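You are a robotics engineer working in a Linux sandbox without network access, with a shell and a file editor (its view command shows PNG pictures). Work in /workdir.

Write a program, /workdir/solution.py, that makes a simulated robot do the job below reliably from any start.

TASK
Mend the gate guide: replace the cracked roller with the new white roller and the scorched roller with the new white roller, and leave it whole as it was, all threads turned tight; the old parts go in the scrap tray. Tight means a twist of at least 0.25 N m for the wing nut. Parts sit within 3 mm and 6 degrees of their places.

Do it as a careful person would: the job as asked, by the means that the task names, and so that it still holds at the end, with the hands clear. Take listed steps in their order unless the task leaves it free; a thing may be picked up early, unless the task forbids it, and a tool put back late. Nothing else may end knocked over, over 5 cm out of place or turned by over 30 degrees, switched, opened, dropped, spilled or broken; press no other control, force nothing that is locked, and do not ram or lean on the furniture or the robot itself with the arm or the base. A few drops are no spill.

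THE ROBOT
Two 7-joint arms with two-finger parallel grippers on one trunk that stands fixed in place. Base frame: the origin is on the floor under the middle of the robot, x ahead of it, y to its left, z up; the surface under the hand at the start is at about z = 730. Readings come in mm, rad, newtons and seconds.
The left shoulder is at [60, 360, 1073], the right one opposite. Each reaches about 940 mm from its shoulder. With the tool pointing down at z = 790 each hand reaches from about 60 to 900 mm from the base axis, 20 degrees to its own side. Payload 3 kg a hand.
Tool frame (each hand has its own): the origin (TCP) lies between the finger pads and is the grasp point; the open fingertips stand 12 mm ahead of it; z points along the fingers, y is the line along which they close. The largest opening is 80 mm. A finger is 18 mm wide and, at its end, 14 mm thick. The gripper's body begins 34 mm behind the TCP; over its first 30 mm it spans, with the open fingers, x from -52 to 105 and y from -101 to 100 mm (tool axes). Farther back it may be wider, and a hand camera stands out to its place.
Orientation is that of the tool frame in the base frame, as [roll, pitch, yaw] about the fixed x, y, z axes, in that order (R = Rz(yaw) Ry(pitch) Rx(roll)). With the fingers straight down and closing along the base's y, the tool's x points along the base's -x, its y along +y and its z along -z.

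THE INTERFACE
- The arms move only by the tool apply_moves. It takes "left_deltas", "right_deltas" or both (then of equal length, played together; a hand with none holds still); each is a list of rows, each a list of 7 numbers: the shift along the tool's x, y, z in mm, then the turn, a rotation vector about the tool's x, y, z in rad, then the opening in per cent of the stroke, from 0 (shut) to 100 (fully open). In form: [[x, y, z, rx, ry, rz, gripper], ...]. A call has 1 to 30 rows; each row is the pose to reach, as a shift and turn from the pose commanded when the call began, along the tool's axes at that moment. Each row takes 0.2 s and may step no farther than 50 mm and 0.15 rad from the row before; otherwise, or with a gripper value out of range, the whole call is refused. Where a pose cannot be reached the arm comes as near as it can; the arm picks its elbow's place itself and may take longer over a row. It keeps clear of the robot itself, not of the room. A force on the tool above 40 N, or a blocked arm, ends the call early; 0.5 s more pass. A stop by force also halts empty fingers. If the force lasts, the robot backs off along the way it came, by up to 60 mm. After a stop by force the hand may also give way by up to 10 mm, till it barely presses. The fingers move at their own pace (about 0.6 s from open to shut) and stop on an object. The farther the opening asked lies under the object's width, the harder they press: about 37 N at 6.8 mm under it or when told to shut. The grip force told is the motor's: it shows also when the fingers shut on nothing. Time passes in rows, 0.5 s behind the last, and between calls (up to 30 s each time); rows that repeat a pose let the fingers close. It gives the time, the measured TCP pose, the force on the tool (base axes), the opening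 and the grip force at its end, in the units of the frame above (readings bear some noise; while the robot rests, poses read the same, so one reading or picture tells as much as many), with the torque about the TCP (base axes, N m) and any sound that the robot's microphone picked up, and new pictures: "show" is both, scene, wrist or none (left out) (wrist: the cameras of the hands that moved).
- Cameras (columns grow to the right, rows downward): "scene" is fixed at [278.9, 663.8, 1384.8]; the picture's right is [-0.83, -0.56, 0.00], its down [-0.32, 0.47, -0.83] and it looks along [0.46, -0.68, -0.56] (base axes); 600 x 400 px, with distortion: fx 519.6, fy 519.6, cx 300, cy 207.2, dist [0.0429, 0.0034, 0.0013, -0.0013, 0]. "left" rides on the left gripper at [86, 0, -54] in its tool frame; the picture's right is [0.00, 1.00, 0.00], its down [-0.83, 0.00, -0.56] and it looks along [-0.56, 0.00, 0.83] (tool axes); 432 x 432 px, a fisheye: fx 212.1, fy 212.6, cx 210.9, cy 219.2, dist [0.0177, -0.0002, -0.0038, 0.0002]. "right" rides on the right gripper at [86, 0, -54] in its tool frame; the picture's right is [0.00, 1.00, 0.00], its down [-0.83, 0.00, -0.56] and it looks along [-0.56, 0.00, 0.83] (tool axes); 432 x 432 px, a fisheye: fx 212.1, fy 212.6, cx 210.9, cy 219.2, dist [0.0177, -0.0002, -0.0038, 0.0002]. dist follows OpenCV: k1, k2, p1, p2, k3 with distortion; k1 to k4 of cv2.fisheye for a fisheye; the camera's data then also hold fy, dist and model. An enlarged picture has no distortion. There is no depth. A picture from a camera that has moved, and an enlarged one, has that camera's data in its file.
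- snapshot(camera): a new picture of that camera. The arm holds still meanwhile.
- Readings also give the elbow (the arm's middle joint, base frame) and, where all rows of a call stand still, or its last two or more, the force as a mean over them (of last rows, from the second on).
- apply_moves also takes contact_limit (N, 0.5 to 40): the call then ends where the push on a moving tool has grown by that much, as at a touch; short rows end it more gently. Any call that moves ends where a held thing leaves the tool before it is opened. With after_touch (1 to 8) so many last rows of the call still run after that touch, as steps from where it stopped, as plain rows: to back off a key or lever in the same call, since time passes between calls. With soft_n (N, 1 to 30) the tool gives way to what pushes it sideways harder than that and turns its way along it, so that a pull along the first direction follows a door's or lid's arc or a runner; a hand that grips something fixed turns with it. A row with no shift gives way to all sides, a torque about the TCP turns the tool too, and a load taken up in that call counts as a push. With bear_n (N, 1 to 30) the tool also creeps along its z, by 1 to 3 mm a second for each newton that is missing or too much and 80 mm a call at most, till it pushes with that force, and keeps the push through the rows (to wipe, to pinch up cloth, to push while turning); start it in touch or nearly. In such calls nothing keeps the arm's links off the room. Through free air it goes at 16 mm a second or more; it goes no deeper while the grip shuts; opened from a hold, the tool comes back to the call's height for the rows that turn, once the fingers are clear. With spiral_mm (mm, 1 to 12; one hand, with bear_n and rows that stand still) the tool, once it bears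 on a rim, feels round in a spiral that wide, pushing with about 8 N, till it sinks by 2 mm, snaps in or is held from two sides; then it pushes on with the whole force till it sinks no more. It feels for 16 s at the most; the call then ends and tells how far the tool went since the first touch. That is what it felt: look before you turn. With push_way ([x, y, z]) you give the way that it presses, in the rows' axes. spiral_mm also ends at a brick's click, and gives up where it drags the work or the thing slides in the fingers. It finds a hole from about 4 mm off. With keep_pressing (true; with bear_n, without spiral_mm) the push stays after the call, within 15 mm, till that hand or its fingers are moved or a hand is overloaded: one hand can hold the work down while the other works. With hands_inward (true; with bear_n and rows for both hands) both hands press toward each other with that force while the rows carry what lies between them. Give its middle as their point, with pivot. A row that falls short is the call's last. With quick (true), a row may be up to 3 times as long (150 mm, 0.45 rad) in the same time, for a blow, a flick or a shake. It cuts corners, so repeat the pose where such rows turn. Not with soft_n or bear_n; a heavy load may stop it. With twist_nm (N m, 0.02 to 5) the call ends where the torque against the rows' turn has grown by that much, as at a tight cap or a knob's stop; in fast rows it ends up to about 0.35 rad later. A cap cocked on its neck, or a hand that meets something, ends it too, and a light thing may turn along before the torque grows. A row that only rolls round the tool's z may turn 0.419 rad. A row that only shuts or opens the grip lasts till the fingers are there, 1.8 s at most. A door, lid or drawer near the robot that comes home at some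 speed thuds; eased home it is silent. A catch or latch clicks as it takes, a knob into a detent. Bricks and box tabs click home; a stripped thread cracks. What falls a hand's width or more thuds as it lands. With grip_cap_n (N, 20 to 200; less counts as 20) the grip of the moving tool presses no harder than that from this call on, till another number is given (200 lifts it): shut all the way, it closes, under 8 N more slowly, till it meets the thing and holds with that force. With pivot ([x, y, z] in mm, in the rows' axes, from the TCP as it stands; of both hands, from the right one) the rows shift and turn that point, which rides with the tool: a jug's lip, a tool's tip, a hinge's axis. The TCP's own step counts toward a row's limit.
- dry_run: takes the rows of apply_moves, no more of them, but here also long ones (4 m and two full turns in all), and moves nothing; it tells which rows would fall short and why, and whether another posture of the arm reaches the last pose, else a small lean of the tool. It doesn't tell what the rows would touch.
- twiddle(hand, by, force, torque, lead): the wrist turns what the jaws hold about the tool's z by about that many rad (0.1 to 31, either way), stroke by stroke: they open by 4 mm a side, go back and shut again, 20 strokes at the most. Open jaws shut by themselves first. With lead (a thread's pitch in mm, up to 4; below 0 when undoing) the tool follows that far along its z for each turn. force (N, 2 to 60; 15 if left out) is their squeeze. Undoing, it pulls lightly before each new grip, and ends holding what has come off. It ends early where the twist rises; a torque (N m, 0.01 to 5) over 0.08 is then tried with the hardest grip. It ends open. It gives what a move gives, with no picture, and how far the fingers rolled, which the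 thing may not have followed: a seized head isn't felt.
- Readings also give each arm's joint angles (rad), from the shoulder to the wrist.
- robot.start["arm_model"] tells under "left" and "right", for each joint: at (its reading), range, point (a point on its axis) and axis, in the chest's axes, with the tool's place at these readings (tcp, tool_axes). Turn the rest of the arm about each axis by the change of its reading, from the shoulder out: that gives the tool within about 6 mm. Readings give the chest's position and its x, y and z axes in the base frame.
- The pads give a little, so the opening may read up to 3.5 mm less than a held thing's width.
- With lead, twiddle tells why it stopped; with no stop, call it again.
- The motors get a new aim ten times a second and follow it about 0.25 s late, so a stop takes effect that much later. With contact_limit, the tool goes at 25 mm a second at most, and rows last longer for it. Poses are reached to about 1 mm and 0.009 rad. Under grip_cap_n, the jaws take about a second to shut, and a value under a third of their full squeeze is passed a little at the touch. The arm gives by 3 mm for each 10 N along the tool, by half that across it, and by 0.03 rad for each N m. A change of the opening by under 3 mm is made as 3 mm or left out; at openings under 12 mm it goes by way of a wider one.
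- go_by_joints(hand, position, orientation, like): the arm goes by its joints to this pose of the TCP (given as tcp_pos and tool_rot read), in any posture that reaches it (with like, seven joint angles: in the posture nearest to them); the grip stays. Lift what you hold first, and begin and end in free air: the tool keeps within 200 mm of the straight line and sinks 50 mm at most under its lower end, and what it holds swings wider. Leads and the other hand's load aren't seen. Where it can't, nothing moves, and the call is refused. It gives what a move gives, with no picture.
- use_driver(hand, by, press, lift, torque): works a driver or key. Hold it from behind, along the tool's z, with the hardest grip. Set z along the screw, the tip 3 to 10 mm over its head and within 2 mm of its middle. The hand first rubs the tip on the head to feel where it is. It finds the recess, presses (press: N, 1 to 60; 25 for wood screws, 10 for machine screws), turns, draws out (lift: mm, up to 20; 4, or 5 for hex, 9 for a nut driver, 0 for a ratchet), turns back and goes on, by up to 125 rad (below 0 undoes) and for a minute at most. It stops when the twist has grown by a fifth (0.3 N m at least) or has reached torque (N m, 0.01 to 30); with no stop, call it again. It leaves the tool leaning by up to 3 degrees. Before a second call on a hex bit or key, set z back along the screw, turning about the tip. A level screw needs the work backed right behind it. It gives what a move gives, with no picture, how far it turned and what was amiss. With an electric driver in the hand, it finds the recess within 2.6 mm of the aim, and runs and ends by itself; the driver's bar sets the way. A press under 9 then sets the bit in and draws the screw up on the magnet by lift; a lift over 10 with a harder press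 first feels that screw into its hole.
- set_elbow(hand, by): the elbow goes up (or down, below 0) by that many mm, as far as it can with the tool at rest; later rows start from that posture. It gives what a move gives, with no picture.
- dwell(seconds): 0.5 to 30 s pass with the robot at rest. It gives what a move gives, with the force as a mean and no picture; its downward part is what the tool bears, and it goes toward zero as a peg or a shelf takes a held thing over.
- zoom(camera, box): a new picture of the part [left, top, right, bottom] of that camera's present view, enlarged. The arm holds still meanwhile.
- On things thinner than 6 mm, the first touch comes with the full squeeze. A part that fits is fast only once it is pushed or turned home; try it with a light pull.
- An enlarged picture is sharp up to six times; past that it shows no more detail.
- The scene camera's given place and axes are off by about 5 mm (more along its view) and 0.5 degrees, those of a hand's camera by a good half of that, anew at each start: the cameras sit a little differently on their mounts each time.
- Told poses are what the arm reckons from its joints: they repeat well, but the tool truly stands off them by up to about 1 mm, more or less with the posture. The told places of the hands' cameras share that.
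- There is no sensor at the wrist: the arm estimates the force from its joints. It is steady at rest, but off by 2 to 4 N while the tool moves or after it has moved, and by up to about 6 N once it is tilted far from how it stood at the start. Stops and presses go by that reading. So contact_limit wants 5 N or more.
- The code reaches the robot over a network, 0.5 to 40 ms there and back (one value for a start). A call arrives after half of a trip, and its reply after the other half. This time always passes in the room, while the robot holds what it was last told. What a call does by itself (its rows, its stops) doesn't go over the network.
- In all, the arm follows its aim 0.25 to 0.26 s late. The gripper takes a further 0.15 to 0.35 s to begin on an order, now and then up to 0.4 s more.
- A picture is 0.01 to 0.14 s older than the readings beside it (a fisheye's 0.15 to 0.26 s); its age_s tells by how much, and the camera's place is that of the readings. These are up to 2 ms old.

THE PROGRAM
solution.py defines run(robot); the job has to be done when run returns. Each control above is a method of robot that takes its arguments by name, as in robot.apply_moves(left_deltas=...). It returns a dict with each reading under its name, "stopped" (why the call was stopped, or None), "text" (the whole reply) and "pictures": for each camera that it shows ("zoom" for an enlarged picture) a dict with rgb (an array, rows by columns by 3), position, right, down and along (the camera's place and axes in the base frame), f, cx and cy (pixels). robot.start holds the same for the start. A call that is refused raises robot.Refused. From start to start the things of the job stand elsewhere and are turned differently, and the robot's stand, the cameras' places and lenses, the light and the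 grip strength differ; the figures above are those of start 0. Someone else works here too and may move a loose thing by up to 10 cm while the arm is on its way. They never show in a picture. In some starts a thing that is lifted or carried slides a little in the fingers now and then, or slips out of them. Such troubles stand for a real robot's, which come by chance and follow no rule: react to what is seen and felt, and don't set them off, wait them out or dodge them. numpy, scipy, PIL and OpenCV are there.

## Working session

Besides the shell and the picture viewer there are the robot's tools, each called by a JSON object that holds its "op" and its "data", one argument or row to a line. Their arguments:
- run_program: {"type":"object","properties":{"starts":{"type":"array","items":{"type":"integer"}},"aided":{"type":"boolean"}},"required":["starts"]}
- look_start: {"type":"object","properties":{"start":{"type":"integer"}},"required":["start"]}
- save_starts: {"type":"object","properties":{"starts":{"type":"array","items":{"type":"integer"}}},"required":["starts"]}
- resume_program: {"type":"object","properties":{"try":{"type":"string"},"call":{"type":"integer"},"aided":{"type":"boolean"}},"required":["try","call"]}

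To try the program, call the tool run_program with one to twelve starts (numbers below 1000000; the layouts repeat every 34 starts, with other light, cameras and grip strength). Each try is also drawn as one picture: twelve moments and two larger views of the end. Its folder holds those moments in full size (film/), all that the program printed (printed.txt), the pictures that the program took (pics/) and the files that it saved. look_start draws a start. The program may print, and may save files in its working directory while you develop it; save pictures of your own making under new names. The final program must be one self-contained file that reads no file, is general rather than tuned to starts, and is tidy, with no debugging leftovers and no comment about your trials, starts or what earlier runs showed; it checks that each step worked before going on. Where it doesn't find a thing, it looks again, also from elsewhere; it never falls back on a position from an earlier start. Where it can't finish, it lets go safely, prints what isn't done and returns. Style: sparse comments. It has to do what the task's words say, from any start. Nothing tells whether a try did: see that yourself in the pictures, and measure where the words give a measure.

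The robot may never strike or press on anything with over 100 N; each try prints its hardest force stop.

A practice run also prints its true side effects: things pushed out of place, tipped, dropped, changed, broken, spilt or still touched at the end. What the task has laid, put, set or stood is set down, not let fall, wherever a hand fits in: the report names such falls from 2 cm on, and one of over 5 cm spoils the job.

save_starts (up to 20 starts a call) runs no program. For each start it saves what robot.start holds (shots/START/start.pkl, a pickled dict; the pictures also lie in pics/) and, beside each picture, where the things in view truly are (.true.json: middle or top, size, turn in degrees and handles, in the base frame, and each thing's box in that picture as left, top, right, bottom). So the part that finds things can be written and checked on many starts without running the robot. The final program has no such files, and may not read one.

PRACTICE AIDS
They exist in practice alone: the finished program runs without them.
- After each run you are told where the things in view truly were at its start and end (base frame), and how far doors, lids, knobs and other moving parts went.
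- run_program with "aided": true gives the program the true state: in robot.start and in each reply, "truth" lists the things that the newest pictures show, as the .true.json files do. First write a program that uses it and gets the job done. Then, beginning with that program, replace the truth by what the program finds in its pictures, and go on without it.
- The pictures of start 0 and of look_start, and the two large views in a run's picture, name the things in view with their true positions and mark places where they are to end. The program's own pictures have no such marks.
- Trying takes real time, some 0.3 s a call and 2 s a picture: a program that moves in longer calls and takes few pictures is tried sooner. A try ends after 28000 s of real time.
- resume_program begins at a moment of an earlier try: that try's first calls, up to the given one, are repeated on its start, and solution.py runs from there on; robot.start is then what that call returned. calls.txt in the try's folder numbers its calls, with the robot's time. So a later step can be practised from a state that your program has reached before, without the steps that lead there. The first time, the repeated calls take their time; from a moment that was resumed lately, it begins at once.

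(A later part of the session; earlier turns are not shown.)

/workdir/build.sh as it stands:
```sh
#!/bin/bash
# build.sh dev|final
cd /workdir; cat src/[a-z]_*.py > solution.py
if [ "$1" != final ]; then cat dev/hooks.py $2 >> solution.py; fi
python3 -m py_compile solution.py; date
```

```bash
cd /workdir && cat src/e_scene.py
```

```text
# ---------------------------------------------------------------- where things are, and how the hands get to them

Place = namedtuple("Place", "support local")
Plan = namedtuple("Plan", "cost hand tool width place")
FINGER_ROOM, HEADROOM = 22.0, 62.0


def clearance(frame, boxes, points):
    local = frame.inv() @ points
    local = local[(np.abs(local[:, :2]) < 135).all(1) & (local[:, 2] < boxes[:, 1, 2].max() + 30)]
    return np.maximum(boxes[:, None, 0] - local, local - boxes[:, None, 1]).max(-1).min(initial=30)


def effort(hand, tool, opening, obstacles):
    """How awkward a pose is for this hand; infinite if it can't be had."""
    stretch, heading = hand.stretch(tool), hand.heading(tool)
    inward = -(rot(z=-hand.bearing(tool.p)) @ tool.R)[0, 2]
    if stretch > FULL_STRETCH or abs(heading + hand.side * PI / 4) > 2.6 or inward > 0.5:
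        return np.inf
    room = clearance(tool, hand_boxes(opening), obstacles)
    if min(room, (tool @ BODY_CORNERS)[:, 2].min() - hand.floor) < (0 if hand.load else 2.5):
        return np.inf
    return 0.3 * abs(heading) + max(0, stretch - 675) / 25 + max(0, 14 - room) / 5 + 2.5 * np.arccos(min(1, -tool.R[2, 2]))


def standing(part, hold):
    """The part's pose on level ground, as upright as the hand that holds it so can bring it."""
    axis = np.cross(hold.R[:, 2], -UP)
    for angle in np.arange(0, PI, 0.05):
        R = rot(*axis * angle / max(norm(axis), 1e-9))
        pose = Pose(R=R).raised(2.5 - (part.shape.points @ R[2]).min() if angle else 0)
        if (pose @ hold @ BODY_CORNERS)[:, 2].min() > 3.5:
            break
    return pose


class Workspace:
    def __init__(self, robot):
        self.hands = [Hand(robot, "left"), Hand(robot, "right")]
        self.board = Board("board", Pose([730, 0, BOARD_TOP]))
        self.bracket = self.tray = self.bar = None
        self.nuts, self.old, self.new, self.things = [], [], [], []
        self.dice = np.random.default_rng(0)

    @property
    def parts(self):
        return [thing for thing in self.things if isinstance(thing, Part)]

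    def nearest_hand(self, p):
        return min(self.hands, key=lambda hand: norm(p - hand.shoulder))

    def ground(self, hand, points, things=()):
        """Height of the table, the board, the tray or the bracket's base, and of further things, under the points."""
        level = hand.floor - BOARD_THICK * (self.board.gap_to(points) > 0)
        return np.max([level] + [thing.surface(points) for thing in things], 0)

    def supports(self, thing):
        return [self.bracket, self.tray] if isinstance(thing, Part) else []

    def stands_level(self, thing):
        ground = self.ground(self.nearest_hand(thing.middle), thing.pose.p, self.supports(thing))
        return thing.pose.tilt < 0.06 and abs(thing.pose.p[2] - ground) < 3.5

    def on_posts(self, part):
        holes = self.bracket.pose.inv() @ part.pose @ part.holes
        return any(np.hypot(abs(x) - POST_X[1], y) < 8 and z < STUD_TOP + 3 for x, y, z in holes)

    def off_seat(self, part):
        return (self.bracket.pose @ part.seat).inv() @ part.pose

    def seated(self, part, above=0.0):
        holes = self.off_seat(part) @ part.holes
        return (norm(np.abs(holes[:, :2]) - np.abs(part.holes)[:, :2]).max() < 4
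                and abs(holes[:, 2].mean() - above) < 3 and part.pose.tilt < 0.08)

    def update(self, thing, pose):
        """Takes a new pose, with the thing's ends named as before; what sits on the bracket goes along with it."""
        if thing.period and pose.R[:, 0] @ thing.pose.R[:, 0] < 0:
            pose = pose @ Pose(R=rot(z=PI))
        if thing is self.bracket:
            for part in filter(self.on_posts, self.parts):
                part.pose = pose @ thing.pose.inv() @ part.pose
        thing.pose = pose

    def obstacles(self, but=None):
        """Points on all things, and on the card that leans behind the board."""
        card = [(Board.half[0] + 22 + 0.7 * z, y, z) for y in range(-430, 431, 20) for z in range(0, 261, 20)]
        return np.vstack([self.board.pose @ card] + [t.points[::2] for t in self.things if t is not but])

    def parking(self, part, near):
        """Free places on the board, the best first."""
        spots = self.board.pose @ grid(ORIGIN, np.subtract(Board.half, 40), 20)
        ranked = []
        for turn in (0, PI / 4, -PI / 4, PI / 2) if isinstance(part, Bar) else (0,):
            R = rot(z=part.pose.yaw + turn)
            marks = spots[:, None] + np.outer([-1, 0, 1], R[:, 0]) * (part.half[0] - 25)
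            room = np.min([t.gap_to(marks).min(1) for t in self.things if t is not part], 0) - 25
            reach = np.min([norm((spots - hand.shoulder)[:, :2]) for hand in self.hands], 0)
            cost = norm((spots - near)[:, :2]) + 5 * np.maximum(0, 60 - room) + 3 * np.maximum(0, reach - 700) + 40 * abs(turn)
            free = (room > 20) & (self.board.gap_to(marks) < -39).all(1)
            ranked += [(cost[k], Pose(spots[k], R)) for k in np.flatnonzero(free)]
        poses = []
        for _, pose in sorted(ranked, key=first):
            if len(poses) < 6 and all(norm(pose.p - other.p) > 45 for other in poses):
                poses.append(pose)
        if not poses:
            raise Trouble("there is no room on the board")
        return [Place(self.board, self.board.pose.inv() @ pose) for pose in poses]

    def tray_places(self, part):
        spots = [np.array([x, y, TRAY_FLOOR]) for x in (-41, 41, -50, 50, 0) for y in (0, -18, 18, -29, 29)]
        free = [p for p in spots if all(t.gap_to(self.tray.pose @ p) > 29 for t in self.parts if t is not part)]
        free.sort(key=lambda p: abs(p[1]) + 3 * abs(abs(p[0]) - 41))
        return [Place(self.tray, Pose(p)) for p in free[:6]]

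    def picking(self, hand, part, obstacles, shake):
        """For each kind of hold the easiest way to take the part, as (effort, tool, width), the best first."""
        best, own = {}, part.points[::3]
        for kind, hold, width in part.holds():
            tool, lean, boxes = part.pose @ hold, 0, hand_boxes(width + FINGER_ROOM)
            if part.period:
                tool, lean = hand.lean_into_reach(tool, tool.p)
            tips = tool @ corners(boxes[:2])
            lift = max(0, (self.ground(hand, tips, [self.bracket]) + 1 - tips[:, 2]).max())
            tool = tool.raised(lift)
            cost = effort(hand, tool, width + FINGER_ROOM, obstacles) + 25 * lean + 0.2 * lift + shake * self.dice.random()
            if lift < 12.5 and cost < best.get(kind, (np.inf,))[0] and clearance(tool, boxes, own) > 0.5:
                best[kind] = cost, tool, width
        return sorted(best.values(), key=first)

    def placing(self, hand, part, hold, width, place, obstacles, askew=0.3):
        """The easiest way to bring the part, held so, to the place, as (effort, tool)."""
        target = Pose(at_height(place.support.pose.p, hand.floor), place.support.pose.R) @ place.local
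        posture = Pose() if place.support is self.bracket else standing(part, hold)
        heading = hand.attitude(target @ posture @ hold)[2]
        now, options = hand.attitude(hand.aim)[2] - heading, []
        for turn in [0] if isinstance(part, Bar) else [now, *(hand.bearing(target.p) - heading + turns(24))]:
            tool, lean = hand.lean_into_reach(target.turned(turn) @ posture @ hold, target.p)
            there = hand.load is part and turn == now and norm((tool.p - hand.aim.p)[:2]) < 25
            cost = effort(hand, tool, width + FINGER_ROOM, obstacles) if lean < askew else np.inf
            options.append((cost + 25 * lean + 15 * posture.tilt - there, tool))
        return min(options, key=first)

    def plan(self, part, places, hands, shake=0.0):
        """The easiest hand and hold that take the part to one of the places; `shake` varies the choice."""
        best, obstacles = Plan(np.inf, None, None, None, None), self.obstacles(part)
        for hand in hands:
            idle = 0.8 * (norm(hand.aim.p - hand.home.p) < 10)
            for cost, tool, width in self.picking(hand, part, obstacles, shake):
                for rank, place in enumerate(places):
                    if idle + cost + 0.25 * rank < best.cost:
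                        rest = self.placing(hand, part, part.pose.inv() @ tool, width, place, obstacles, 0.035 * (1 + shake))[0]
                        best = min(best, Plan(idle + cost + 0.25 * rank + rest, hand, tool, width, place), key=first)
        return best if best.hand else None

    def travel(self, hand, goal, alone=True):
        """Up, across and down to the goal, over all that stands on the board, with the other hand out of the way."""
        for other in self.hands:
            if alone and other is not hand and norm(other.aim.p - other.home.p) > 10:
                self.travel(other, other.home, alone=False)
        start, obstacles, part = hand.aim, self.obstacles(hand.load), hand.load
        if norm((goal.p - start.p)[:2]) < 12 and norm(rotvec(start.R.T @ goal.R)) < 0.15:
            return hand.move(goal, settle=True)
        bodies = [(Pose(), hand_boxes(max(hand.width, hand.opening)))]
        if part:
            bodies.append((hand.load_pose, np.array([[(-part.half[0], -part.half[1], 0), (*part.half, part.height)]])))
        extremes = np.vstack([frame @ corners(boxes) for frame, boxes in bodies])
        for z in np.arange(min(start.p[2], goal.p[2]), max(start.p[2], goal.p[2], BOARD_TOP + 260) + 10, 10):
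            a, b = (Pose(at_height(end.p, max(z, end.p[2])), end.R) for end in (start, goal))
            if all((pose @ extremes)[:, 2].min() > BOARD_TOP + Roller.height + 6
                   and all(clearance(pose @ frame, boxes, obstacles) > 14 for frame, boxes in bodies)
                   for pose, _ in hand.line(a, b, 10)):
                break
        a, b = (hand.lean_into_reach(end, end.p, FULL_STRETCH + 4)[0] for end in (a, b))
        return hand.move(a, b, goal, step=32 if part else 42, settle=True)


# ---------------------------------------------------------------- finding things

def is_white(tint):
    return (tint.min(-1) > 0.25) & (tint[..., 2] - tint[..., 1] > -0.06) & (tint[..., 2] - tint[..., 0] < 0.7)


def is_blue(tint):
    return tint[..., 2] - tint[..., 0] > 0.7


def is_red(tint):
    return tint[..., 0] - tint[..., 1] > 0.35


class Lookout(Workspace):
    def tints(self, view, points):
        """Colours relative to the board's, which takes out the camera's cast and exposure."""
        board = view.colours(self.board.pose @ grid(ORIGIN, np.subtract(Board.half, 10), 8))
        board = board[np.isfinite(board[:, 0])]
        return view.colours(points) - (np.median(board, 0) if len(board) else np.nan)

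    def focus(self, views, thing):
        """Tells the views what may hide the thing from them."""
        for view in views:
            hand = view.hand
            view.cover = fingers(view.opening).blank().moved(view.tool)
            for other in self.things:
                if other not in (thing, self.tray):
                    view.cover += other.shape.blank().moved(view.tool @ hand.load_pose if other is hand.load else other.pose)

    def viewpoint(self, hand, target, height, heading=0.0):
        """A pose over the target, or as near to that as the arm gets, with the camera turned to it."""
        bearing = hand.bearing(target)
        for back in range(10, 700, 10):
            p = at_height(target - back * rot(z=bearing)[:, 0], BOARD_TOP + height)
            tool = Pose(p, tool_axes(bearing, min(0.7, np.arctan2(back - 10, height))) @ rot(z=-heading))
            if hand.stretch(tool) < EASY_STRETCH - 15:
                break
        return tool

    def views_round(self, hand, target, radius, height, headings):
        views = []
        for heading in headings:
            self.travel(hand, self.viewpoint(hand, target, height, heading * hand.side))
            views.append(hand.look(target, radius))
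            views[-1].mask_hand()
        return views

    def overview(self, x, y, z):
        views = []
        for hand in self.hands:
            self.travel(hand, Pose([x, y * hand.side, z], tool_axes(0, 0.3)), alone=False)
            views.append(hand.look())
            views[-1].mask_hand()
        return views

    def find_coloured(self, views, kind, name, probes, test):
        """Seeks one more thing of a kind on the board, where the probe points show its colour."""
        spots = self.board.pose @ grid(ORIGIN, np.subtract(Board.half, 15), 5)
        share = np.max([test(self.tints(view, spots[:, None] + probes)).mean(1) for view in views], 0)
        free = np.all([share > 0.3] + [thing.gap_to(spots) > 22 for thing in self.things], 0)
        if free.any():
            postures = [Pose().turned(self.board.pose.yaw - a) for a in turns(36 if kind.period else 1, PI)]
            poses = search(views, kind.shape, postures, spots[free], 5, keep=4)
            score, pose = max((best_fit([view], kind.shape, poses, [6, 6, 0, 0, 0, 0.1 * kind.period], 4) for view in views), key=first)
            if score > 0.3:
                self.things.append(kind(name, pose))

    def take_stock(self, views):
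        poses = search(views, BOARD, [Pose().turned(a) for a in around(0.36, 0.025)], grid(self.board.pose.p, (200, 330), 10), 10)
        self.board.pose = best_fit(views, BOARD, poses, [10, 10, 0, 0, 0, 0.03], 8)[1]
        self.things = []
        self.find_coloured(views, Bracket, "bracket", grid(BASE_TOP * UP, 36, 12), is_blue)
        self.find_coloured(views, Tray, "scrap tray", grid(TRAY_FLOOR * UP, 36, 12), is_red)
        for _ in POST_X:
            self.find_coloured(views, Roller, "white roller", grid(35 * UP, 10, 10), is_white)
        if len(self.things) < 4:
            return False
        self.bracket, self.tray, *self.new = self.things
        self.bar = Bar("bridge bar", None, Pose(BAR_SEAT * UP))
        self.nuts = [Nut("wing nut", None, Pose([x, 0, NUT_SEAT])) for x in POST_X]
        self.old = [Roller("old roller", None, Pose([x, 0, ROLLER_SEAT])) for x in POST_X]
        for part in (self.bar, *self.nuts, *self.old):
            part.pose = self.bracket.pose @ part.seat
            self.things.append(part)
        return True

    def calibrate(self, hand):
        """Measures the guide and the camera's seat on this hand."""
        views = self.views_round(hand, self.bracket.middle, 130, 175, (-1.2, 0, 1.2))
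        own = hand.find_own_fingers()
        guide = sum((part.shape.blank().moved(part.seat) for part in self.nuts + self.old), BRACKET + BAR.moved(self.bar.seat))
        poses = search(views, guide, [self.bracket.pose.turned(a) for a in around(0.22, 0.03)], grid(ORIGIN, 27, 3), 3)
        rough, seat, fits = best_fit(views, guide, poses, [3, 3, 1, 0, 0, 0.03], 3)[1], hand.mount, []
        for lean in around(0.0125, 0.006):
            hand.mount = Pose(R=rot(y=lean)) @ seat
            poses = search(views, guide, [rough.turned(a) for a in around(0.05, 0.01)], grid(ORIGIN, 3, 1, 4), 1, keep=1)
            fits.append(fit_mount(views, own, guide, poses[0]))
        score, hand.mount, pose = max(fits, key=first)
        if score < 0.55:
            return False
        self.update(self.bracket, pose)
        hand.floor = self.bracket.pose.p[2]
        # The cracked roller is the paler one.
        self.focus(views, None)
        skin = np.vstack([ring(20.3, z).points for z in range(10, 50, 10)])
        self.old.sort(key=lambda old: -np.nanmedian([view.colours(old.pose @ skin)[:, 1] for view in views]))
        return True

    def survey(self):
        for station in ((590, 190, 1060), (520, 300, 1120), (660, 170, 1020), (620, 330, 1000)):
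            if self.take_stock(self.overview(*station)):
                hands = sorted(self.hands, key=lambda hand: -norm(self.nuts[0].middle - hand.shoulder))
                if all(self.calibrate(hand) for hand in hands):
                    return
            for hand in self.hands:
                self.travel(hand, hand.home, alone=False)
        raise Trouble("the guide, the tray and two white rollers were not all found")

    def turn_aside(self, hand):
        inward = -np.copysign(1.3, hand.heading(hand.aim) + hand.side * PI / 4)
        for way in map(hand.roll, (inward, -inward, inward / 2, -inward / 2)):
            if all(np.isfinite(effort(hand, pose.raised(-6), STROKE, self.obstacles())) for pose, _ in way):
                return hand.play(way)
        return False

    def sight(self, hand, thing):
        """Looks closely where the thing should be, at a part from two sides. True if it is there."""
        loose, step = thing in self.parts, thing.grain
        views = [hand.look(thing.points, 12)]
        if loose and self.turn_aside(hand):
            views.append(hand.look(thing.points, 12))
        self.focus(views, thing)
        start, spots, spread = thing.pose, grid(ORIGIN, 4, step, 12), [2, 2, 2, 0.05, 0.05, 0.06]
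        if not loose or self.stands_level(thing):
            start = Pose(at_height(thing.pose.p, self.ground(hand, thing.pose.p, self.supports(thing))), rot(z=thing.pose.yaw))
            spots, spread = grid(ORIGIN, 8 * step, step), [2, 2, 1 if views[1:] else 0.1, 0.003, 0.003, 0.02 * thing.period]
        spins = around(PI / 2, 0.17) if isinstance(thing, Nut) else around(2 * thing.period, 1) * step / thing.half[0]
        poses = search(views, thing.shape, [start @ Pose(R=rot(z=a)) for a in spins], spots, step)
        score, pose = best_fit(views, thing.shape, poses, spread, min(step, 1.6))
        if score >= thing.least_score:
            self.update(thing, pose)
        return score >= thing.least_score

    def sight_load(self, hand):
        """Measures how the part sits in the fingers. False if that can't be made out."""
        part, held = hand.load, hand.load_pose
        view = hand.look(hand.pose @ held @ part.shape.points, 10)
        view.cover = fingers(view.opening).blank().moved(view.tool)
        spins = around(0.65 if isinstance(part, Nut) else 0, 0.15)
        postures = [view.tool @ Pose(R=rot(y=a)) @ held @ Pose(R=rot(z=b)) for a in around(0.5, 0.08) for b in spins]
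        slides = grid(ORIGIN, 16, 2)[:, [0, 2, 1]] @ view.tool.R.T
        fits = []
        for pose in [view.tool @ held] + search([view], part.shape, postures, slides, 2):
            local, play = view.tool.inv() @ pose, 1.5 if fits else 0.2
            x = fit_edges([(view, part.shape, lambda x: hand.mount.inv() @ nudged(Pose(), x) @ local)],
                          [play, 1, 1.5, 0.02, 0.05, 0.1 if isinstance(part, Nut) else 0.01], 1.6)
            local = nudged(Pose(), x) @ local
            fits.append((view.score(part.shape, view.tool @ local) + (0 if fits else 0.04), local))
        score, local = max(fits, key=first)
        if score > 0.4:
            hand.load_pose = local
        return score > 0.4

    def candidates(self, views, thing, tilts, centre, reach):
        """Likely poses of the thing: at rest on the ground or on other things, or threaded on a post."""
        others, low = [t for t in self.things if t is not thing], np.subtract(centre, reach + 120)[:2]
        field = grid(centre, reach + 120, 2).reshape(reach + 121, -1, 3)
        floors = np.dstack([self.ground(views[0].hand, field, under) for under in (self.supports(thing), others)])
        hull_points = thing.shape.points[::len(thing.shape.points) // 90]

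        def settle(posture, spots):
            points = posture @ hull_points
            i, j = np.round((spots[:, None, :2] + points[:, :2] - low) / 2).astype(int).T
            below, above = (floors[j, i] - points[:, 2, None, None]).max(0).T
            return np.vstack([np.column_stack([spots[:, :2], below]), np.column_stack([spots[:, :2], above])[above > below]])

        postures = thing.postures(tilts)
        poses = search(views, thing.shape, postures, grid(centre, reach, 4), 4, 8, settle)
        posts = self.bracket.pose @ [(x, 0, z) for x in POST_X for z in np.arange(ROLLER_SEAT, STUD_TOP + 1, 2)]
        for hole in thing.holes:
            poses += search(views, thing.shape, [Pose(R=p.R) @ Pose(-hole) for p in postures if p.tilt < 0.4], posts, 3, 4)
        twins = [t.middle for t in others if type(t) is type(thing)]
        return [pose for pose in poses if all(norm(pose @ (thing.height / 2 * UP) - p) > 0.8 * thing.height for p in twins)]

    def looks_like(self, views, thing, pose):
        if not isinstance(thing, Roller):
            return True
        probes = pose @ grid(Roller.height / 2 * UP, 12, 6, 18)
        return (max(is_white(self.tints(view, probes)).mean() for view in views) > 0.3) == (thing in self.new)

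    def hunt(self, thing):
        """Seeks a thing that is not where it was: near there, then all over the board and round it."""
        last = at_height(thing.middle, BOARD_TOP + 20)
        beat = [self.board.pose @ (x, y, 20) for x in (-200, 90) for y in (-420, -140, 140, 420)]
        stations = [(last, thing.rests, 130), (last, thing.leans, 70)]
        stations += [(p, thing.rests, 150) for p in sorted(beat, key=lambda p: norm(p - last))]
        stations += [(t.middle, thing.leans, 130) for t in self.supports(thing)]
        spread = [3, 3, 2, 0.1, 0.1, 0.1] if thing.leans else [3, 3, 0.1, 0, 0, 0.1]
        for centre, tilts, reach in stations:
            if not tilts:
                continue
            hand = self.nearest_hand(centre)
            views = self.views_round(hand, centre, reach + thing.radius, 215, (-0.8, 0.8))
            poses = self.candidates(views, thing, tilts, centre, reach)
            for step, least in ((3, thing.least_score - 0.12), (1.6, thing.least_score)):
                self.focus(views, thing)
                score, pose = best_fit(views, thing.shape, poses, spread, step) if poses else (0, None)
                if score < least or not self.looks_like(views, thing, pose):
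                    break
                if step < 3:
                    return self.update(thing, pose)
                centre, poses = pose @ (thing.height / 2 * UP), [pose]
                height = 170 if self.bracket.gap_to(centre) < 60 else 125
                views = self.views_round(self.nearest_hand(centre), centre, thing.radius + 14, height, (0.8, -0.8))
        raise Trouble(f"the {thing.name} is nowhere to be seen")

    def find(self, hand, thing):
        """True if the thing is where it was thought to be; if not, it is sought and the hands have moved."""
        if thing in self.parts and self.on_posts(thing) and not self.find(hand, self.bracket):
            self.visit(thing)
        elif self.sight(hand, thing):
            return True
        else:
            self.hunt(thing)
        return False

    def visit(self, thing):
        hand = self.nearest_hand(thing.middle)
        self.travel(hand, self.viewpoint(hand, thing.middle, 170))
        self.find(hand, thing)
```

```bash
cd /workdir && cat src/f_job.py; cat dev/hooks.py; cat dev/x_drop.py
```

```text
# ---------------------------------------------------------------- the job

FORK, FORK_CLEAR, FORK_LAG = 25.0, 60.0, 0.77
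TIGHT = 0.55
RELAY = np.array([600, 0, BOARD_TOP])
RETRY_SHIFTS = (0.0, 0.0, 1.6, -1.6)


class Job(Lookout):
    def let_go(self, hand):
        part, hand.load = hand.load, None
        part.pose = hand.pose @ hand.load_pose
        self.withdraw(hand, max(hand.width, part.grips[0][1]) + FINGER_ROOM)

    def withdraw(self, hand, opening):
        hand.grip(opening)
        hand.move(hand.aim.raised(HEADROOM), step=20, settle=True)

    def pick(self, part, plan):
        hand = plan.hand
        hand.opening = plan.width + FINGER_ROOM
        self.travel(hand, plan.tool.raised(HEADROOM))
        reached = hand.lower(plan.tool, 8) < 3
        if reached:
            hand.grip(0)
        if not reached or abs(hand.width - plan.width) > 5:
            self.withdraw(hand, plan.width + FINGER_ROOM)
            return False
        rise = hand.floor + STUD_TOP + 10 - (part.pose @ part.holes)[:, 2].min() if self.on_posts(part) else 8
        hand.load, hand.load_pose = part, hand.pose.inv() @ part.pose
        if hand.move(hand.aim.raised(rise), step=4, contact_limit=12):
            return True
        hand.lower(plan.tool, 0)
        self.let_go(hand)
        return False

    def put(self, hand, place):
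        """Carries the load to the place and lets go; sets it down on the board if it won't go there."""
        part, misses = hand.load, 0

        def aim():
            cost, tool = self.placing(hand, part, hand.load_pose.inv(), hand.width, place, self.obstacles(part))
            return tool if np.isfinite(cost) else None

        for attempt in range(16):
            on_posts = place.support is self.bracket
            entry = STUD_TOP - place.local.p[2] if on_posts else 0
            hover, tool = entry + 22 if on_posts else HEADROOM, aim()
            if tool is None or misses > (3 if on_posts else 0) or attempt == 9:
                places = self.parking(part, hand.aim.p)
                place, misses = places[attempt % len(places)], 0
                continue
            aside = self.bracket.pose.R[:, 1] * np.sign(self.bracket.pose.R[:, 1] @ (hand.shoulder - tool.p))
            if not self.travel(hand, tool.raised(hover).shifted(75 * aside * (on_posts and part is self.bar))):
                continue
            if place.support is not self.board and not self.find(hand, place.support):
                continue
            self.travel(hand, tool.raised(hover))
            if not self.sight_load(hand) and on_posts:
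                misses += 2
            exact = aim()
            if exact is None or norm(exact.p - tool.p) > 12 or norm(rotvec(exact.R.T @ tool.R)) > 0.1:
                continue
            exact = exact.raised(0.5) @ Pose([RETRY_SHIFTS[misses % 4], 0, 0])
            short = hand.lower(exact, entry + 4, 13 if entry > 20 else 7)
            if on_posts and isinstance(part, Nut) and short > 3:
                short = hand.feel_for_hole(exact)
            if short < (3 if on_posts else 5 if attempt < 4 else 25):
                return self.let_go(hand)
            misses += 1
            hand.move(exact.raised(hover), step=10)
        raise Trouble(f"the {part.name} could not be set down")

    def carry(self, part, plan):
        """One try at a plan. Afterwards the hand is empty and the part has been seen again."""
        hand = plan.hand
        try:
            picked = self.pick(part, plan)
            if picked:
                self.put(hand, plan.place)
        except Slipped as slip:
            print(slip)
            picked, hand.load, fell_from = True, None, (hand.pose @ hand.load_pose).p
            if norm((fell_from - part.pose.p)[:2]) > 10:
                part.pose = Pose(at_height(fell_from, hand.floor), rot(z=(hand.pose @ hand.load_pose).yaw))
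            self.withdraw(hand, plan.width + FINGER_ROOM)
        self.find(hand, part)
        return picked

    def bring(self, part, places, arrived):
        """Moves the part until it is seen to have arrived, by way of the board where one hold can't do it."""
        failures = 0
        for _ in range(14):
            if isinstance(part, Nut) and self.on_posts(part) and not arrived():
                self.unscrew(part)
            if arrived():
                return
            plan = None if part.toppled else self.plan(part, places(), self.hands, failures)
            failures += not plan and not part.toppled and norm(part.middle[:2] - RELAY[:2]) < 120
            plan = plan or self.plan(part, self.parking(part, RELAY), self.hands, failures)
            if plan is None:
                raise Trouble(f"no hand can take the {part.name} where it lies")
            plan.hand.opening = STROKE
            self.travel(plan.hand, plan.tool.raised(HEADROOM))
            if not self.find(plan.hand, part):
                continue
            plan = self.plan(part, [plan.place], [plan.hand], failures)
            if plan is None or not self.carry(part, plan):
                failures += 1
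                for other in self.parts if failures == 2 else []:
                    if other is not part and not self.on_posts(other) and other.gap_to(part.middle) < 200:
                        self.visit(other)
        raise Trouble(f"the {part.name} could not be brought to its place")

    def lay_aside(self, part):
        self.bring(part, lambda: self.parking(part, part.middle),
                   lambda: self.stands_level(part) and self.bracket.gap_to(part.middle) > 10)

    def scrap(self, part):
        self.bring(part, lambda: self.tray_places(part),
                   lambda: self.tray.gap_to(part.middle) < -12 and part.middle[2] < BOARD_TOP + TRAY_FLOOR + 32)

    def mount(self, part, above=0.0):
        self.bring(part, lambda: [Place(self.bracket, part.seat.raised(above))], lambda: self.seated(part, above))

    # The fingers stand round a wing nut's hub like a fork and push its wings, half a turn at a time.

    def fork(self, hand, nut):
        bearing = hand.bearing(nut.pose.p)
        upright = Pose(nut.pose.p + 18 * UP, tool_axes(bearing + wrap(nut.pose.yaw - bearing, PI)))
        tool, lean = hand.lean_into_reach(upright, upright.p, EASY_STRETCH)
        return tool.raised(max(-2, 35 * lean - 2 - self.rise_of(nut)))

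    def rise_of(self, nut):
        return float(np.clip(self.off_seat(nut).p[2], 0, THREAD_LENGTH))

    def engage(self, hand, nut):
        hand.opening = FORK_CLEAR
        self.travel(hand, self.fork(hand, nut).raised(46))
        if not self.find(hand, nut) or not self.on_posts(nut) or nut.pose.tilt > 0.12:
            return False
        tool, hand.opening = self.fork(hand, nut), FORK + 12
        hand.move(tool.raised(32))
        if hand.lower(tool, 8) > 3:
            hand.move(tool.raised(46))
            return False
        hand.grip(FORK)
        return True

    def swing_back(self, hand, by):
        hand.opening = FORK_CLEAR
        way = hand.roll(by)
        hand.play([(hand.aim, FORK_CLEAR)] + way + [(way[-1][0], FORK)])

    def disengage(self, hand, nut, back):
        hand.grip(FORK + 16)
        hand.play(hand.roll(back))
        nut.pose = Pose(at_height(nut.pose.p, hand.aim.p[2] - 16), rot(z=hand.attitude(hand.aim)[2]))
        hand.opening = FORK_CLEAR
        hand.move(hand.aim.raised(46), step=20, settle=True)

    def unscrew(self, nut):
        hand = self.nearest_hand(nut.middle)
        if not self.engage(hand, nut):
            return
        left = THREAD_LENGTH - self.rise_of(nut)
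        hand.play(hand.roll(PI / 2 - hand.heading(hand.aim), step=0.15))
        for stroke in range(int(np.ceil(2 * left / THREAD_PITCH)) + 2):
            self.swing_back(hand, -PI)
            climb = float(np.clip(left, 0, THREAD_PITCH / 2))
            hand.play(hand.roll(PI, climb, 0.41 if stroke else 0.2))
            left -= climb
        self.swing_back(hand, -PI)
        hand.play(hand.roll(PI / 2 + FORK_LAG))
        self.disengage(hand, nut, -FORK_LAG)

    def pull_tight(self, hand, slack):
        """Turns on in small steps, reading the twist at rest. True once it is surely tight."""
        twists = []
        for _ in range(12):
            hand.play(hand.roll(-0.03))
            twists.append(hand.twist - slack)
            if len(twists) > 1 and min(twists[-2:]) > TIGHT - 0.15 and np.mean(twists[-2:]) > TIGHT:
                return True
            if len(twists) > 4 and np.mean(twists[-3:]) < 0.2:
                break
        return False

    def run_down(self, hand, nut):
        left, slack = self.rise_of(nut), [hand.twist]
        for _ in range(int(2 * left / THREAD_PITCH) + 8):
            before = hand.heading(hand.aim)
            by = max(before + PI / 2, 0.01)
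            sink = float(np.clip(left, 0, by * THREAD_PITCH / (2 * PI)))
            free = hand.play(hand.roll(-by, -sink, 0.41 if left > 2.6 else 0.11), twist_nm=0.6 if left > 2.6 else 0.45)
            left -= (before - hand.heading(hand.aim)) * THREAD_PITCH / (2 * PI)
            if free:
                slack.append(hand.twist)
                self.swing_back(hand, PI)
            elif self.pull_tight(hand, np.median(slack)):
                return True
        return False

    def screw_on(self, nut):
        for attempt in range(7):
            if attempt in (2, 4):
                self.lay_aside(nut)
            if not self.seated(nut, self.rise_of(nut)):
                self.mount(nut, THREAD_LENGTH)
            hand = self.nearest_hand(nut.middle)
            if self.engage(hand, nut):
                tight = self.run_down(hand, nut)
                self.disengage(hand, nut, FORK_LAG)
                if self.find(hand, nut) and tight and self.seated(nut):
                    return
        raise Trouble("a wing nut does not come tight")

    def replace(self, index):
        old = self.old[index]
        new = min((roller for roller in self.new if roller.seat is None),
                  key=lambda roller: -old.seat.p[0] * (self.bracket.pose.inv() @ roller.pose.p)[0])
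        self.scrap(old)
        new.seat = old.seat
        self.mount(new)

    def check_tray(self):
        for old in self.old:
            self.visit(old)
            self.scrap(old)

    def steps(self):
        return [("find the parts", self.survey),
                ("take off the first wing nut", lambda: self.lay_aside(self.nuts[0])),
                ("take off the second wing nut", lambda: self.lay_aside(self.nuts[1])),
                ("take off the bar", lambda: self.lay_aside(self.bar)),
                ("replace the cracked roller", lambda: self.replace(0)),
                ("replace the scorched roller", lambda: self.replace(1)),
                ("put the bar back", lambda: self.mount(self.bar)),
                ("screw the first wing nut tight", lambda: self.screw_on(self.nuts[0])),
                ("screw the second wing nut tight", lambda: self.screw_on(self.nuts[1])),
                ("check the scrap tray", self.check_tray)]

    def stand_clear(self, hand):
        if hand.load:
            try:
                self.put(hand, self.parking(hand.load, hand.aim.p)[0])
            except Slipped:
                hand.load = None
            except Trouble:
                hand.lower(Pose(at_height(hand.aim.p, hand.floor + 13), hand.aim.R), 0)
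                self.let_go(hand)
        hand.grip(max(hand.opening, FORK_CLEAR))
        self.travel(hand, hand.home, alone=False)


def run(robot):
    job = Job(robot)
    steps = job.steps()
    try:
        while steps:
            steps[0][1]()
            steps.pop(0)
        print("The gate guide is mended and the old rollers are in the scrap tray.")
    except (Trouble, robot.Refused) as trouble:
        print(f"Stopped: {trouble}. Not done: {', '.join(name for name, _ in steps)}.")
    for hand in sorted(job.hands, key=lambda hand: hand.load is None):
        try:
            job.stand_clear(hand)
        except (Trouble, robot.Refused) as trouble:
            print(f"The {hand.name} hand is not clear: {trouble}.")


# ======== development hooks
import pickle, time, traceback, io
_S = dict(t=0, calls=0, truth=[], views=[], job=None, ev=[])
np.set_printoptions(precision=1, suppress=True, linewidth=250)
def log(*a):
    with open('log.txt', 'a') as f: print(f"{_S['calls']:4d} {_S['t']:6.1f}", *a, file=f)
class Proxy:
    def __init__(s, r): s._r = r; s.start = r.start; s.Refused = r.Refused; _S['truth'] = r.start.get('truth', [])
    def __getattr__(s, n):
        def f(**kw):
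            rep = getattr(s._r, n)(**kw); _S['calls'] += 1; _S['t'] = rep.get('time_s', _S['t'])
            if rep.get('pictures'): _S['truth'] = rep.get('truth', [])
            odd = [l for l in rep['text'].split('\n') if not l.startswith(('left_', 'right_', 'chest', 'time_s', 'left joints', 'right joints')) and 'it has an f' not in l and 'every row' not in l]
            if odd and n != 'snapshot': log('   !', n, ' | '.join(odd)[:230])
            return rep
        return f
def _true(name, mid):
    key = {'old roller': ('cracked roller', 'scorched roller'), 'bracket': ('guide bracket',)}.get(name, (name,))
    c = [t for t in _S['truth'] if t['name'] in key and 'centre' in t]
    return min(c, key=lambda t: norm(np.array(t['centre']) - mid)) if c else None
def _cmp(th, pose=None):
    pose = pose or th.pose; mid = pose @ (th.height / 2 * UP); t = _true(th.name, mid)
    s = f"{th.name} {mid} yaw {np.degrees(pose.yaw):.1f} tilt {np.degrees(pose.tilt):.1f}"
    return s + (f" | ERR {mid - t['centre']} true yaw {t.get('yaw')} tilt {t.get('tilt')}" if t else '')
def _wrap(cls, name, after=None, before=None):
    f = getattr(cls, name)
    def g(*a, **k):
        if before: before(*a, **k)
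        r = f(*a, **k)
        if after: after(r, *a, **k)
        return r
    setattr(cls, name, g)
def _P(p): return None if p is None else (p.p, p.R)
def _view(v, hand, *a, **k):
    j = _S['job']; pic = dict(v.lens); pic['rgb'] = cv2.imencode('.png', np.asarray(pic['rgb']))[1]
    _S['views'].append(dict(pic=pic, hand=hand.name, mount=_P(hand.mount), width=hand.width, call=_S['calls'], truth=_S['truth'], who=[f.name for f in traceback.extract_stack() if f.name not in ('g', '_view')][-3:],
        floor=getattr(hand, 'floor', None), board=_P(j.board.pose), things=[(type(t).__name__, t.name, _P(t.pose), _P(getattr(t, 'seat', None)), getattr(t, 'mounted', False)) for t in j.things],
        load=j.things.index(hand.load) if hand.load else None, load_pose=_P(hand.load_pose), part=_S.get('part')))
_bf = best_fit
def best_fit(*a, **k):
    r = _bf(*a, **k); _S['score'] = r[0]; return r
def _v(): return f"v{len(_S['views']) - 1}"
def _part(j, h, p, *a, **k): _S['part'] = j.things.index(p)
def _load(r, j, h):
    v = _S['view']; sc = v.score(h.load.shape, v.tool @ h.load_pose); d = h.load_pose @ _S['held'].inv()
    log('  load', _v(), r, f"{sc:.2f} w {h.width} slid {d.p} {np.degrees(rotvec(d.R))}", _cmp(h.load, v.tool @ h.load_pose))
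_wrap(Hand, 'look', lambda v, *a, **k: (_S.update(view=v), _view(v, *a, **k)))
_wrap(Job, 'sight', lambda r, j, h, p, *a, **k: log('  brack' if p is j.bracket and r else '  sight', _v(), h.name, r, f"{_S['score']:.2f}", _cmp(p)), _part)
_wrap(Job, 'sight_load', _load, lambda j, h: _S.update(held=h.load_pose))
_wrap(Job, 'calibrate', lambda r, j, h: log('  calib', _v(), h.name, r, f"{_S['score']:.2f}", h.mount.p - MOUNT.p, np.degrees(rotvec(h.mount.R @ MOUNT.R.T)).round(2).tolist(), j.old[0].seat.p[0], _cmp(j.bracket)),
      lambda j, h: [log('  found', _cmp(t)) for t in j.things[:4] if len(_S['views']) < 5])
_wrap(Job, 'hunt', lambda r, j, p, *a, **k: log('  HUNTED', _v(), f"{_S['score']:.2f} cpu {time.process_time():.0f}", _cmp(p)), lambda j, p, *a, **k: (_part(j, None, p), log('  HUNT', p.name, f"cpu {time.process_time():.0f}")))
_wrap(Job, 'candidates', lambda r, j, v, t, tilts, c, reach: log('  station', _v(), len(tilts), c, len(r), _true(t.name, t.middle) and [_true(t.name, t.middle).get(k) for k in ('centre', 'tilt')]))
_wrap(Job, 'pick', lambda r, j, p, pl: r or log('  pick False'), lambda j, p, pl: log('  pick', pl.hand.name, p.name, pl.width, pl.tool.p, np.degrees(pl.hand.attitude(pl.tool)), f"stretch {pl.hand.stretch(pl.tool):.0f} cost {pl.cost:.1f} to", pl.place.support.name))
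_wrap(Hand, 'lower', lambda r, h, g, *a, **k: log('  lower', f"short {r:.1f} off {h.pose.p - g.p} w {h.width} stretch {h.stretch(g):.0f}", h.load and h.load.name))
_wrap(Hand, 'feel_for_hole', lambda r, h, g: log('  FEEL', f"short {r:.1f} off {h.pose.p - g.p} w {h.width}"))
_wrap(Job, 'pull_tight', lambda r, j, h, s: log('  tight', r, f"slack {s:.2f}", _S.pop('tw')), lambda *a: _S.update(tw=[]))
_wrap(Job, 'unscrew', None, lambda j, n: log('  unscrew'))
_wrap(Job, 'run_down', None, lambda j, h, n: log('  run_down', f"{j.rise_of(n):.1f}"))
_wrap(Hand, 'read', lambda r, h, rep: _S.get('tw', []).append(h.twist))
_steps = Job.steps
def steps(self):
    _S['job'] = self
    return [(name, (lambda name=name, step=step: (_S.update(step=name), log('STEP', name, f"cpu {time.process_time():.0f}"), step()))) for name, step in _steps(self)]
Job.steps = steps
_run = run
def run(robot):
    try: _run(Proxy(robot))
    except Exception: log('CRASH', traceback.format_exc()); print('CRASH')
    finally: log('END', f"cpu {time.process_time():.0f}"); pickle.dump(_S['views'], open('views.pkl', 'wb'))
# injected drops
_play = Hand.play
_rng = np.random.default_rng(int(time.time() * 1e6) % 2**32)
DROP = dict(Nut=0.45, Bar=0.45, Roller=0.4)
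def _arm(j, h, place):
    kind = type(h.load).__name__; key = (_S['step'], id(h.load))
    _S['drop'] = None
    if key not in _S and _rng.random() < DROP[kind]:
        _S[key] = 1; _S['drop'] = _rng.choice([_rng.uniform(0, .35), _rng.uniform(.65, 1)])
        if place.support is j.board: _S['drop'] = _rng.uniform(0, .35)
        if place.support is j.bracket: _S['drop'] = _rng.uniform(.7, 1)
        _S['from'] = h.pose.p[:2]; _S['to'] = (place.support.pose @ place.local).p[:2]
_wrap(Job, 'put', lambda *a: _S.update(drop=None), _arm)
def play(h, way, **o):
    if h.load and _S.get('drop') is not None and not o:
        full = norm(_S['to'] - _S['from']); last = h.aim
        for k, (p, op) in enumerate(way):
            for t in np.linspace(0.05, 1, 20):
                q = Pose(last.p + (p.p - last.p) * t, p.R)
                if norm(q.p[:2] - _S['to']) < (1 - _S['drop']) * full + 2:
                    _S['drop'] = None; part = h.load; log('DROP', '-', part.name.replace(' ', '_'), (q @ h.load_pose).p, 'on bracket', _S['job'].bracket.pose.inv() @ (q @ h.load_pose).p)
                    _play(h, way[:k] + [(q, 0)]); h.load = None
                    _play(h, [(q, h.width + 7)] * 2); _play(h, [(q, 0)] * 2); h.load = part
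                    return _play(h, [(q, 0)] + way[k:])
            last = p
    return _play(h, way, **o)
Hand.play = play
```

```bash
cd /workdir && ./build.sh final && wc solution.py
```

```text
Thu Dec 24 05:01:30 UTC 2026
 1349  7818 64897 solution.py
```

{"op": "run_program", "data": {
  "starts": [100,101,102,103]
}}

```text
start 100: the program ran to its end; ended at 906 s after 455 calls; force stops 0; side effects: none; picture: runs/021_start100/film.png
truly, at the start (base frame, mm): guide bracket middle [683.0, -3.0, 794.0], turned -138.0 degrees; white roller middle [837.0, -116.0, 768.0], turned -84.0 degrees; white roller middle [885.0, -315.0, 768.0], turned 106.0 degrees; bridge bar middle [683.0, -3.0, 827.0], turned -138.0 degrees; wing nut middle [722.0, 32.0, 844.0], turned -138.0 degrees; wing nut middle [644.0, -38.0, 844.0], turned -138.0 degrees; cracked roller middle [722.0, 32.0, 794.0], turned -138.0 degrees; scorched roller middle [644.0, -38.0, 794.0], turned -138.0 degrees; scrap tray top [781.0, 274.0, 746.0], turned -89.0 degrees; brown job board middle [706.0, 3.0, 736.0], turned -89.0 degrees; scrap tray middle [781.0, 274.0, 756.0], turned -89.0 degrees
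truly, at the end (base frame, mm): guide bracket middle [684.0, -2.0, 794.0], turned -138.0 degrees; white roller middle [723.0, 32.0, 794.0], turned -84.0 degrees; white roller middle [645.0, -36.0, 794.0], turned 134.0 degrees; bridge bar middle [684.0, -2.0, 827.0], turned -139.0 degrees; wing nut middle [723.0, 33.0, 844.0], turned -54.0 degrees; wing nut middle [645.0, -36.0, 844.0], turned 118.0 degrees; cracked roller middle [782.0, 316.0, 772.0], turned -123.0 degrees; scorched roller middle [781.0, 235.0, 772.0], turned -174.0 degrees; scrap tray top [782.0, 275.0, 746.0], turned -89.0 degrees; cloth middle [552.0, -611.0, 741.0], its own corners [[579.0, -651.0, 731.0], [613.0, -552.0, 731.0], [476.0, -530.0, 731.0], [487.0, -671.0, 733.0]], 54% lying open
The gate guide is mended and the old rollers are in the scrap tray.

start 101: the program ran to its end; ended at 902 s after 447 calls; force stops 0; side effects: none; picture: runs/021_start101/film.png
truly, at the start (base frame, mm): guide bracket middle [674.0, -144.0, 794.0], turned -68.0 degrees; white roller middle [685.0, 11.0, 768.0], turned -129.0 degrees; white roller middle [822.0, -370.0, 768.0], turned 101.0 degrees; bridge bar middle [674.0, -144.0, 827.0], turned -68.0 degrees; wing nut middle [654.0, -96.0, 844.0], turned -68.0 degrees; wing nut middle [694.0, -192.0, 844.0], turned -68.0 degrees; cracked roller middle [654.0, -96.0, 794.0], turned -68.0 degrees; scorched roller middle [694.0, -192.0, 794.0], turned -68.0 degrees; scrap tray top [793.0, 230.0, 746.0], turned -90.0 degrees; cloth middle [552.0, -611.0, 741.0], its own corners [[579.0, -651.0, 731.0], [613.0, -552.0, 731.0], [476.0, -530.0, 731.0], [487.0, -671.0, 733.0]], 54% lying open; scrap tray middle [793.0,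 230.0, 756.0], turned -90.0 degrees
truly, at the end (base frame, mm): guide bracket middle [673.0, -142.0, 794.0], turned -67.0 degrees; white roller middle [653.0, -94.0, 794.0], turned -107.0 degrees; white roller middle [693.0, -189.0, 794.0], turned 115.0 degrees; bridge bar middle [673.0, -141.0, 827.0], turned -68.0 degrees; wing nut middle [653.0, -94.0, 844.0], turned 171.0 degrees; wing nut middle [693.0, -190.0, 844.0], turned -16.0 degrees; cracked roller middle [796.0, 271.0, 772.0], turned -37.0 degrees; scorched roller middle [794.0, 188.0, 772.0], turned 33.0 degrees; scrap tray top [793.0, 230.0, 746.0], turned -90.0 degrees; cloth middle [552.0, -611.0, 741.0], its own corners [[579.0, -651.0, 731.0], [613.0, -552.0, 731.0], [476.0, -530.0, 731.0], [487.0, -671.0, 733.0]], 54% lying open
The gate guide is mended and the old rollers are in the scrap tray.

start 102: the program ran to its end; ended at 955 s after 489 calls; force stops 0; side effects: none; picture: runs/021_start102/film.png
truly, at the start (base frame, mm): guide bracket middle [724.0, 64.0, 794.0], turned -108.0 degrees; white roller middle [805.0, -159.0, 768.0], turned -67.0 degrees; white roller middle [899.0, -249.0, 768.0], turned -64.0 degrees; bridge bar middle [724.0, 64.0, 827.0], turned -108.0 degrees; wing nut middle [740.0, 113.0, 844.0], turned -108.0 degrees; wing nut middle [708.0, 14.0, 844.0], turned -108.0 degrees; cracked roller middle [740.0, 113.0, 794.0], turned -108.0 degrees; scorched roller middle [708.0, 14.0, 794.0], turned -108.0 degrees; scrap tray top [839.0, 306.0, 746.0], turned -91.0 degrees; cloth middle [602.0, -511.0, 741.0], its own corners [[629.0, -551.0, 731.0], [663.0, -452.0, 731.0], [526.0, -430.0, 731.0], [537.0, -571.0, 733.0]], 54%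 lying open; brown job board middle [753.0, 38.0, 736.0], turned -91.0 degrees
truly, at the end (base frame, mm): guide bracket middle [724.0, 64.0, 794.0], turned -108.0 degrees; white roller middle [740.0, 112.0, 794.0], turned -45.0 degrees; white roller middle [708.0, 13.0, 794.0], turned -55.0 degrees; bridge bar middle [724.0, 63.0, 827.0], turned -108.0 degrees; wing nut middle [740.0, 113.0, 844.0], turned -47.0 degrees; wing nut middle [708.0, 14.0, 844.0], turned -56.0 degrees; cracked roller middle [821.0, 346.0, 772.0], turned -92.0 degrees; scorched roller middle [822.0, 266.0, 772.0], turned -96.0 degrees; scrap tray top [840.0, 306.0, 746.0], turned -91.0 degrees; cloth middle [602.0, -511.0, 741.0], its own corners [[629.0, -551.0, 731.0], [663.0, -452.0, 731.0], [526.0, -430.0, 731.0], [537.0, -571.0, 733.0]], 54% lying open
the white roller slipped out of the fingers
the white roller slipped out of the fingers
The gate guide is mended and the old rollers are in the scrap tray.

start 103: the program ran to its end; ended at 920 s after 472 calls; force stops 0; side effects: none; picture: runs/021_start103/film.png
truly, at the start (base frame, mm): guide bracket middle [731.0, -208.0, 794.0], turned -97.0 degrees; white roller middle [835.0, 205.0, 768.0], turned 79.0 degrees; white roller middle [869.0, -271.0, 768.0], turned -169.0 degrees; bridge bar middle [731.0, -208.0, 827.0], turned -97.0 degrees; wing nut middle [737.0, -156.0, 844.0], turned -97.0 degrees; wing nut middle [724.0, -259.0, 844.0], turned -97.0 degrees; cracked roller middle [737.0, -156.0, 794.0], turned -97.0 degrees; scorched roller middle [724.0, -259.0, 794.0], turned -97.0 degrees; scrap tray top [837.0, 346.0, 746.0], turned -92.0 degrees; cloth middle [602.0, -511.0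, 741.0], its own corners [[629.0, -551.0, 731.0], [663.0, -452.0, 731.0], [526.0, -430.0, 731.0], [537.0, -571.0, 733.0]], 54% lying open
truly, at the end (base frame, mm): guide bracket middle [731.0, -207.0, 794.0], turned -98.0 degrees; white roller middle [737.0, -155.0, 794.0], turned 58.0 degrees; white roller middle [724.0, -258.0, 794.0], turned -174.0 degrees; bridge bar middle [731.0, -206.0, 827.0], turned -98.0 degrees; wing nut middle [738.0, -155.0, 844.0], turned 159.0 degrees; wing nut middle [724.0, -258.0, 844.0], turned 158.0 degrees; cracked roller middle [839.0, 389.0, 772.0], turned -117.0 degrees; scorched roller middle [819.0, 304.0, 772.0], turned -3.0 degrees; scrap tray top [837.0, 346.0, 746.0], turned -92.0 degrees; cloth middle [602.0, -511.0, 741.0], its own corners [[629.0, -551.0, 731.0], [663.0, -452.0, 731.0], [526.0, -430.0, 731.0], [537.0, -571.0, 733.0]], 54% lying open
The gate guide is mended and the old rollers are in the scrap tray.
```

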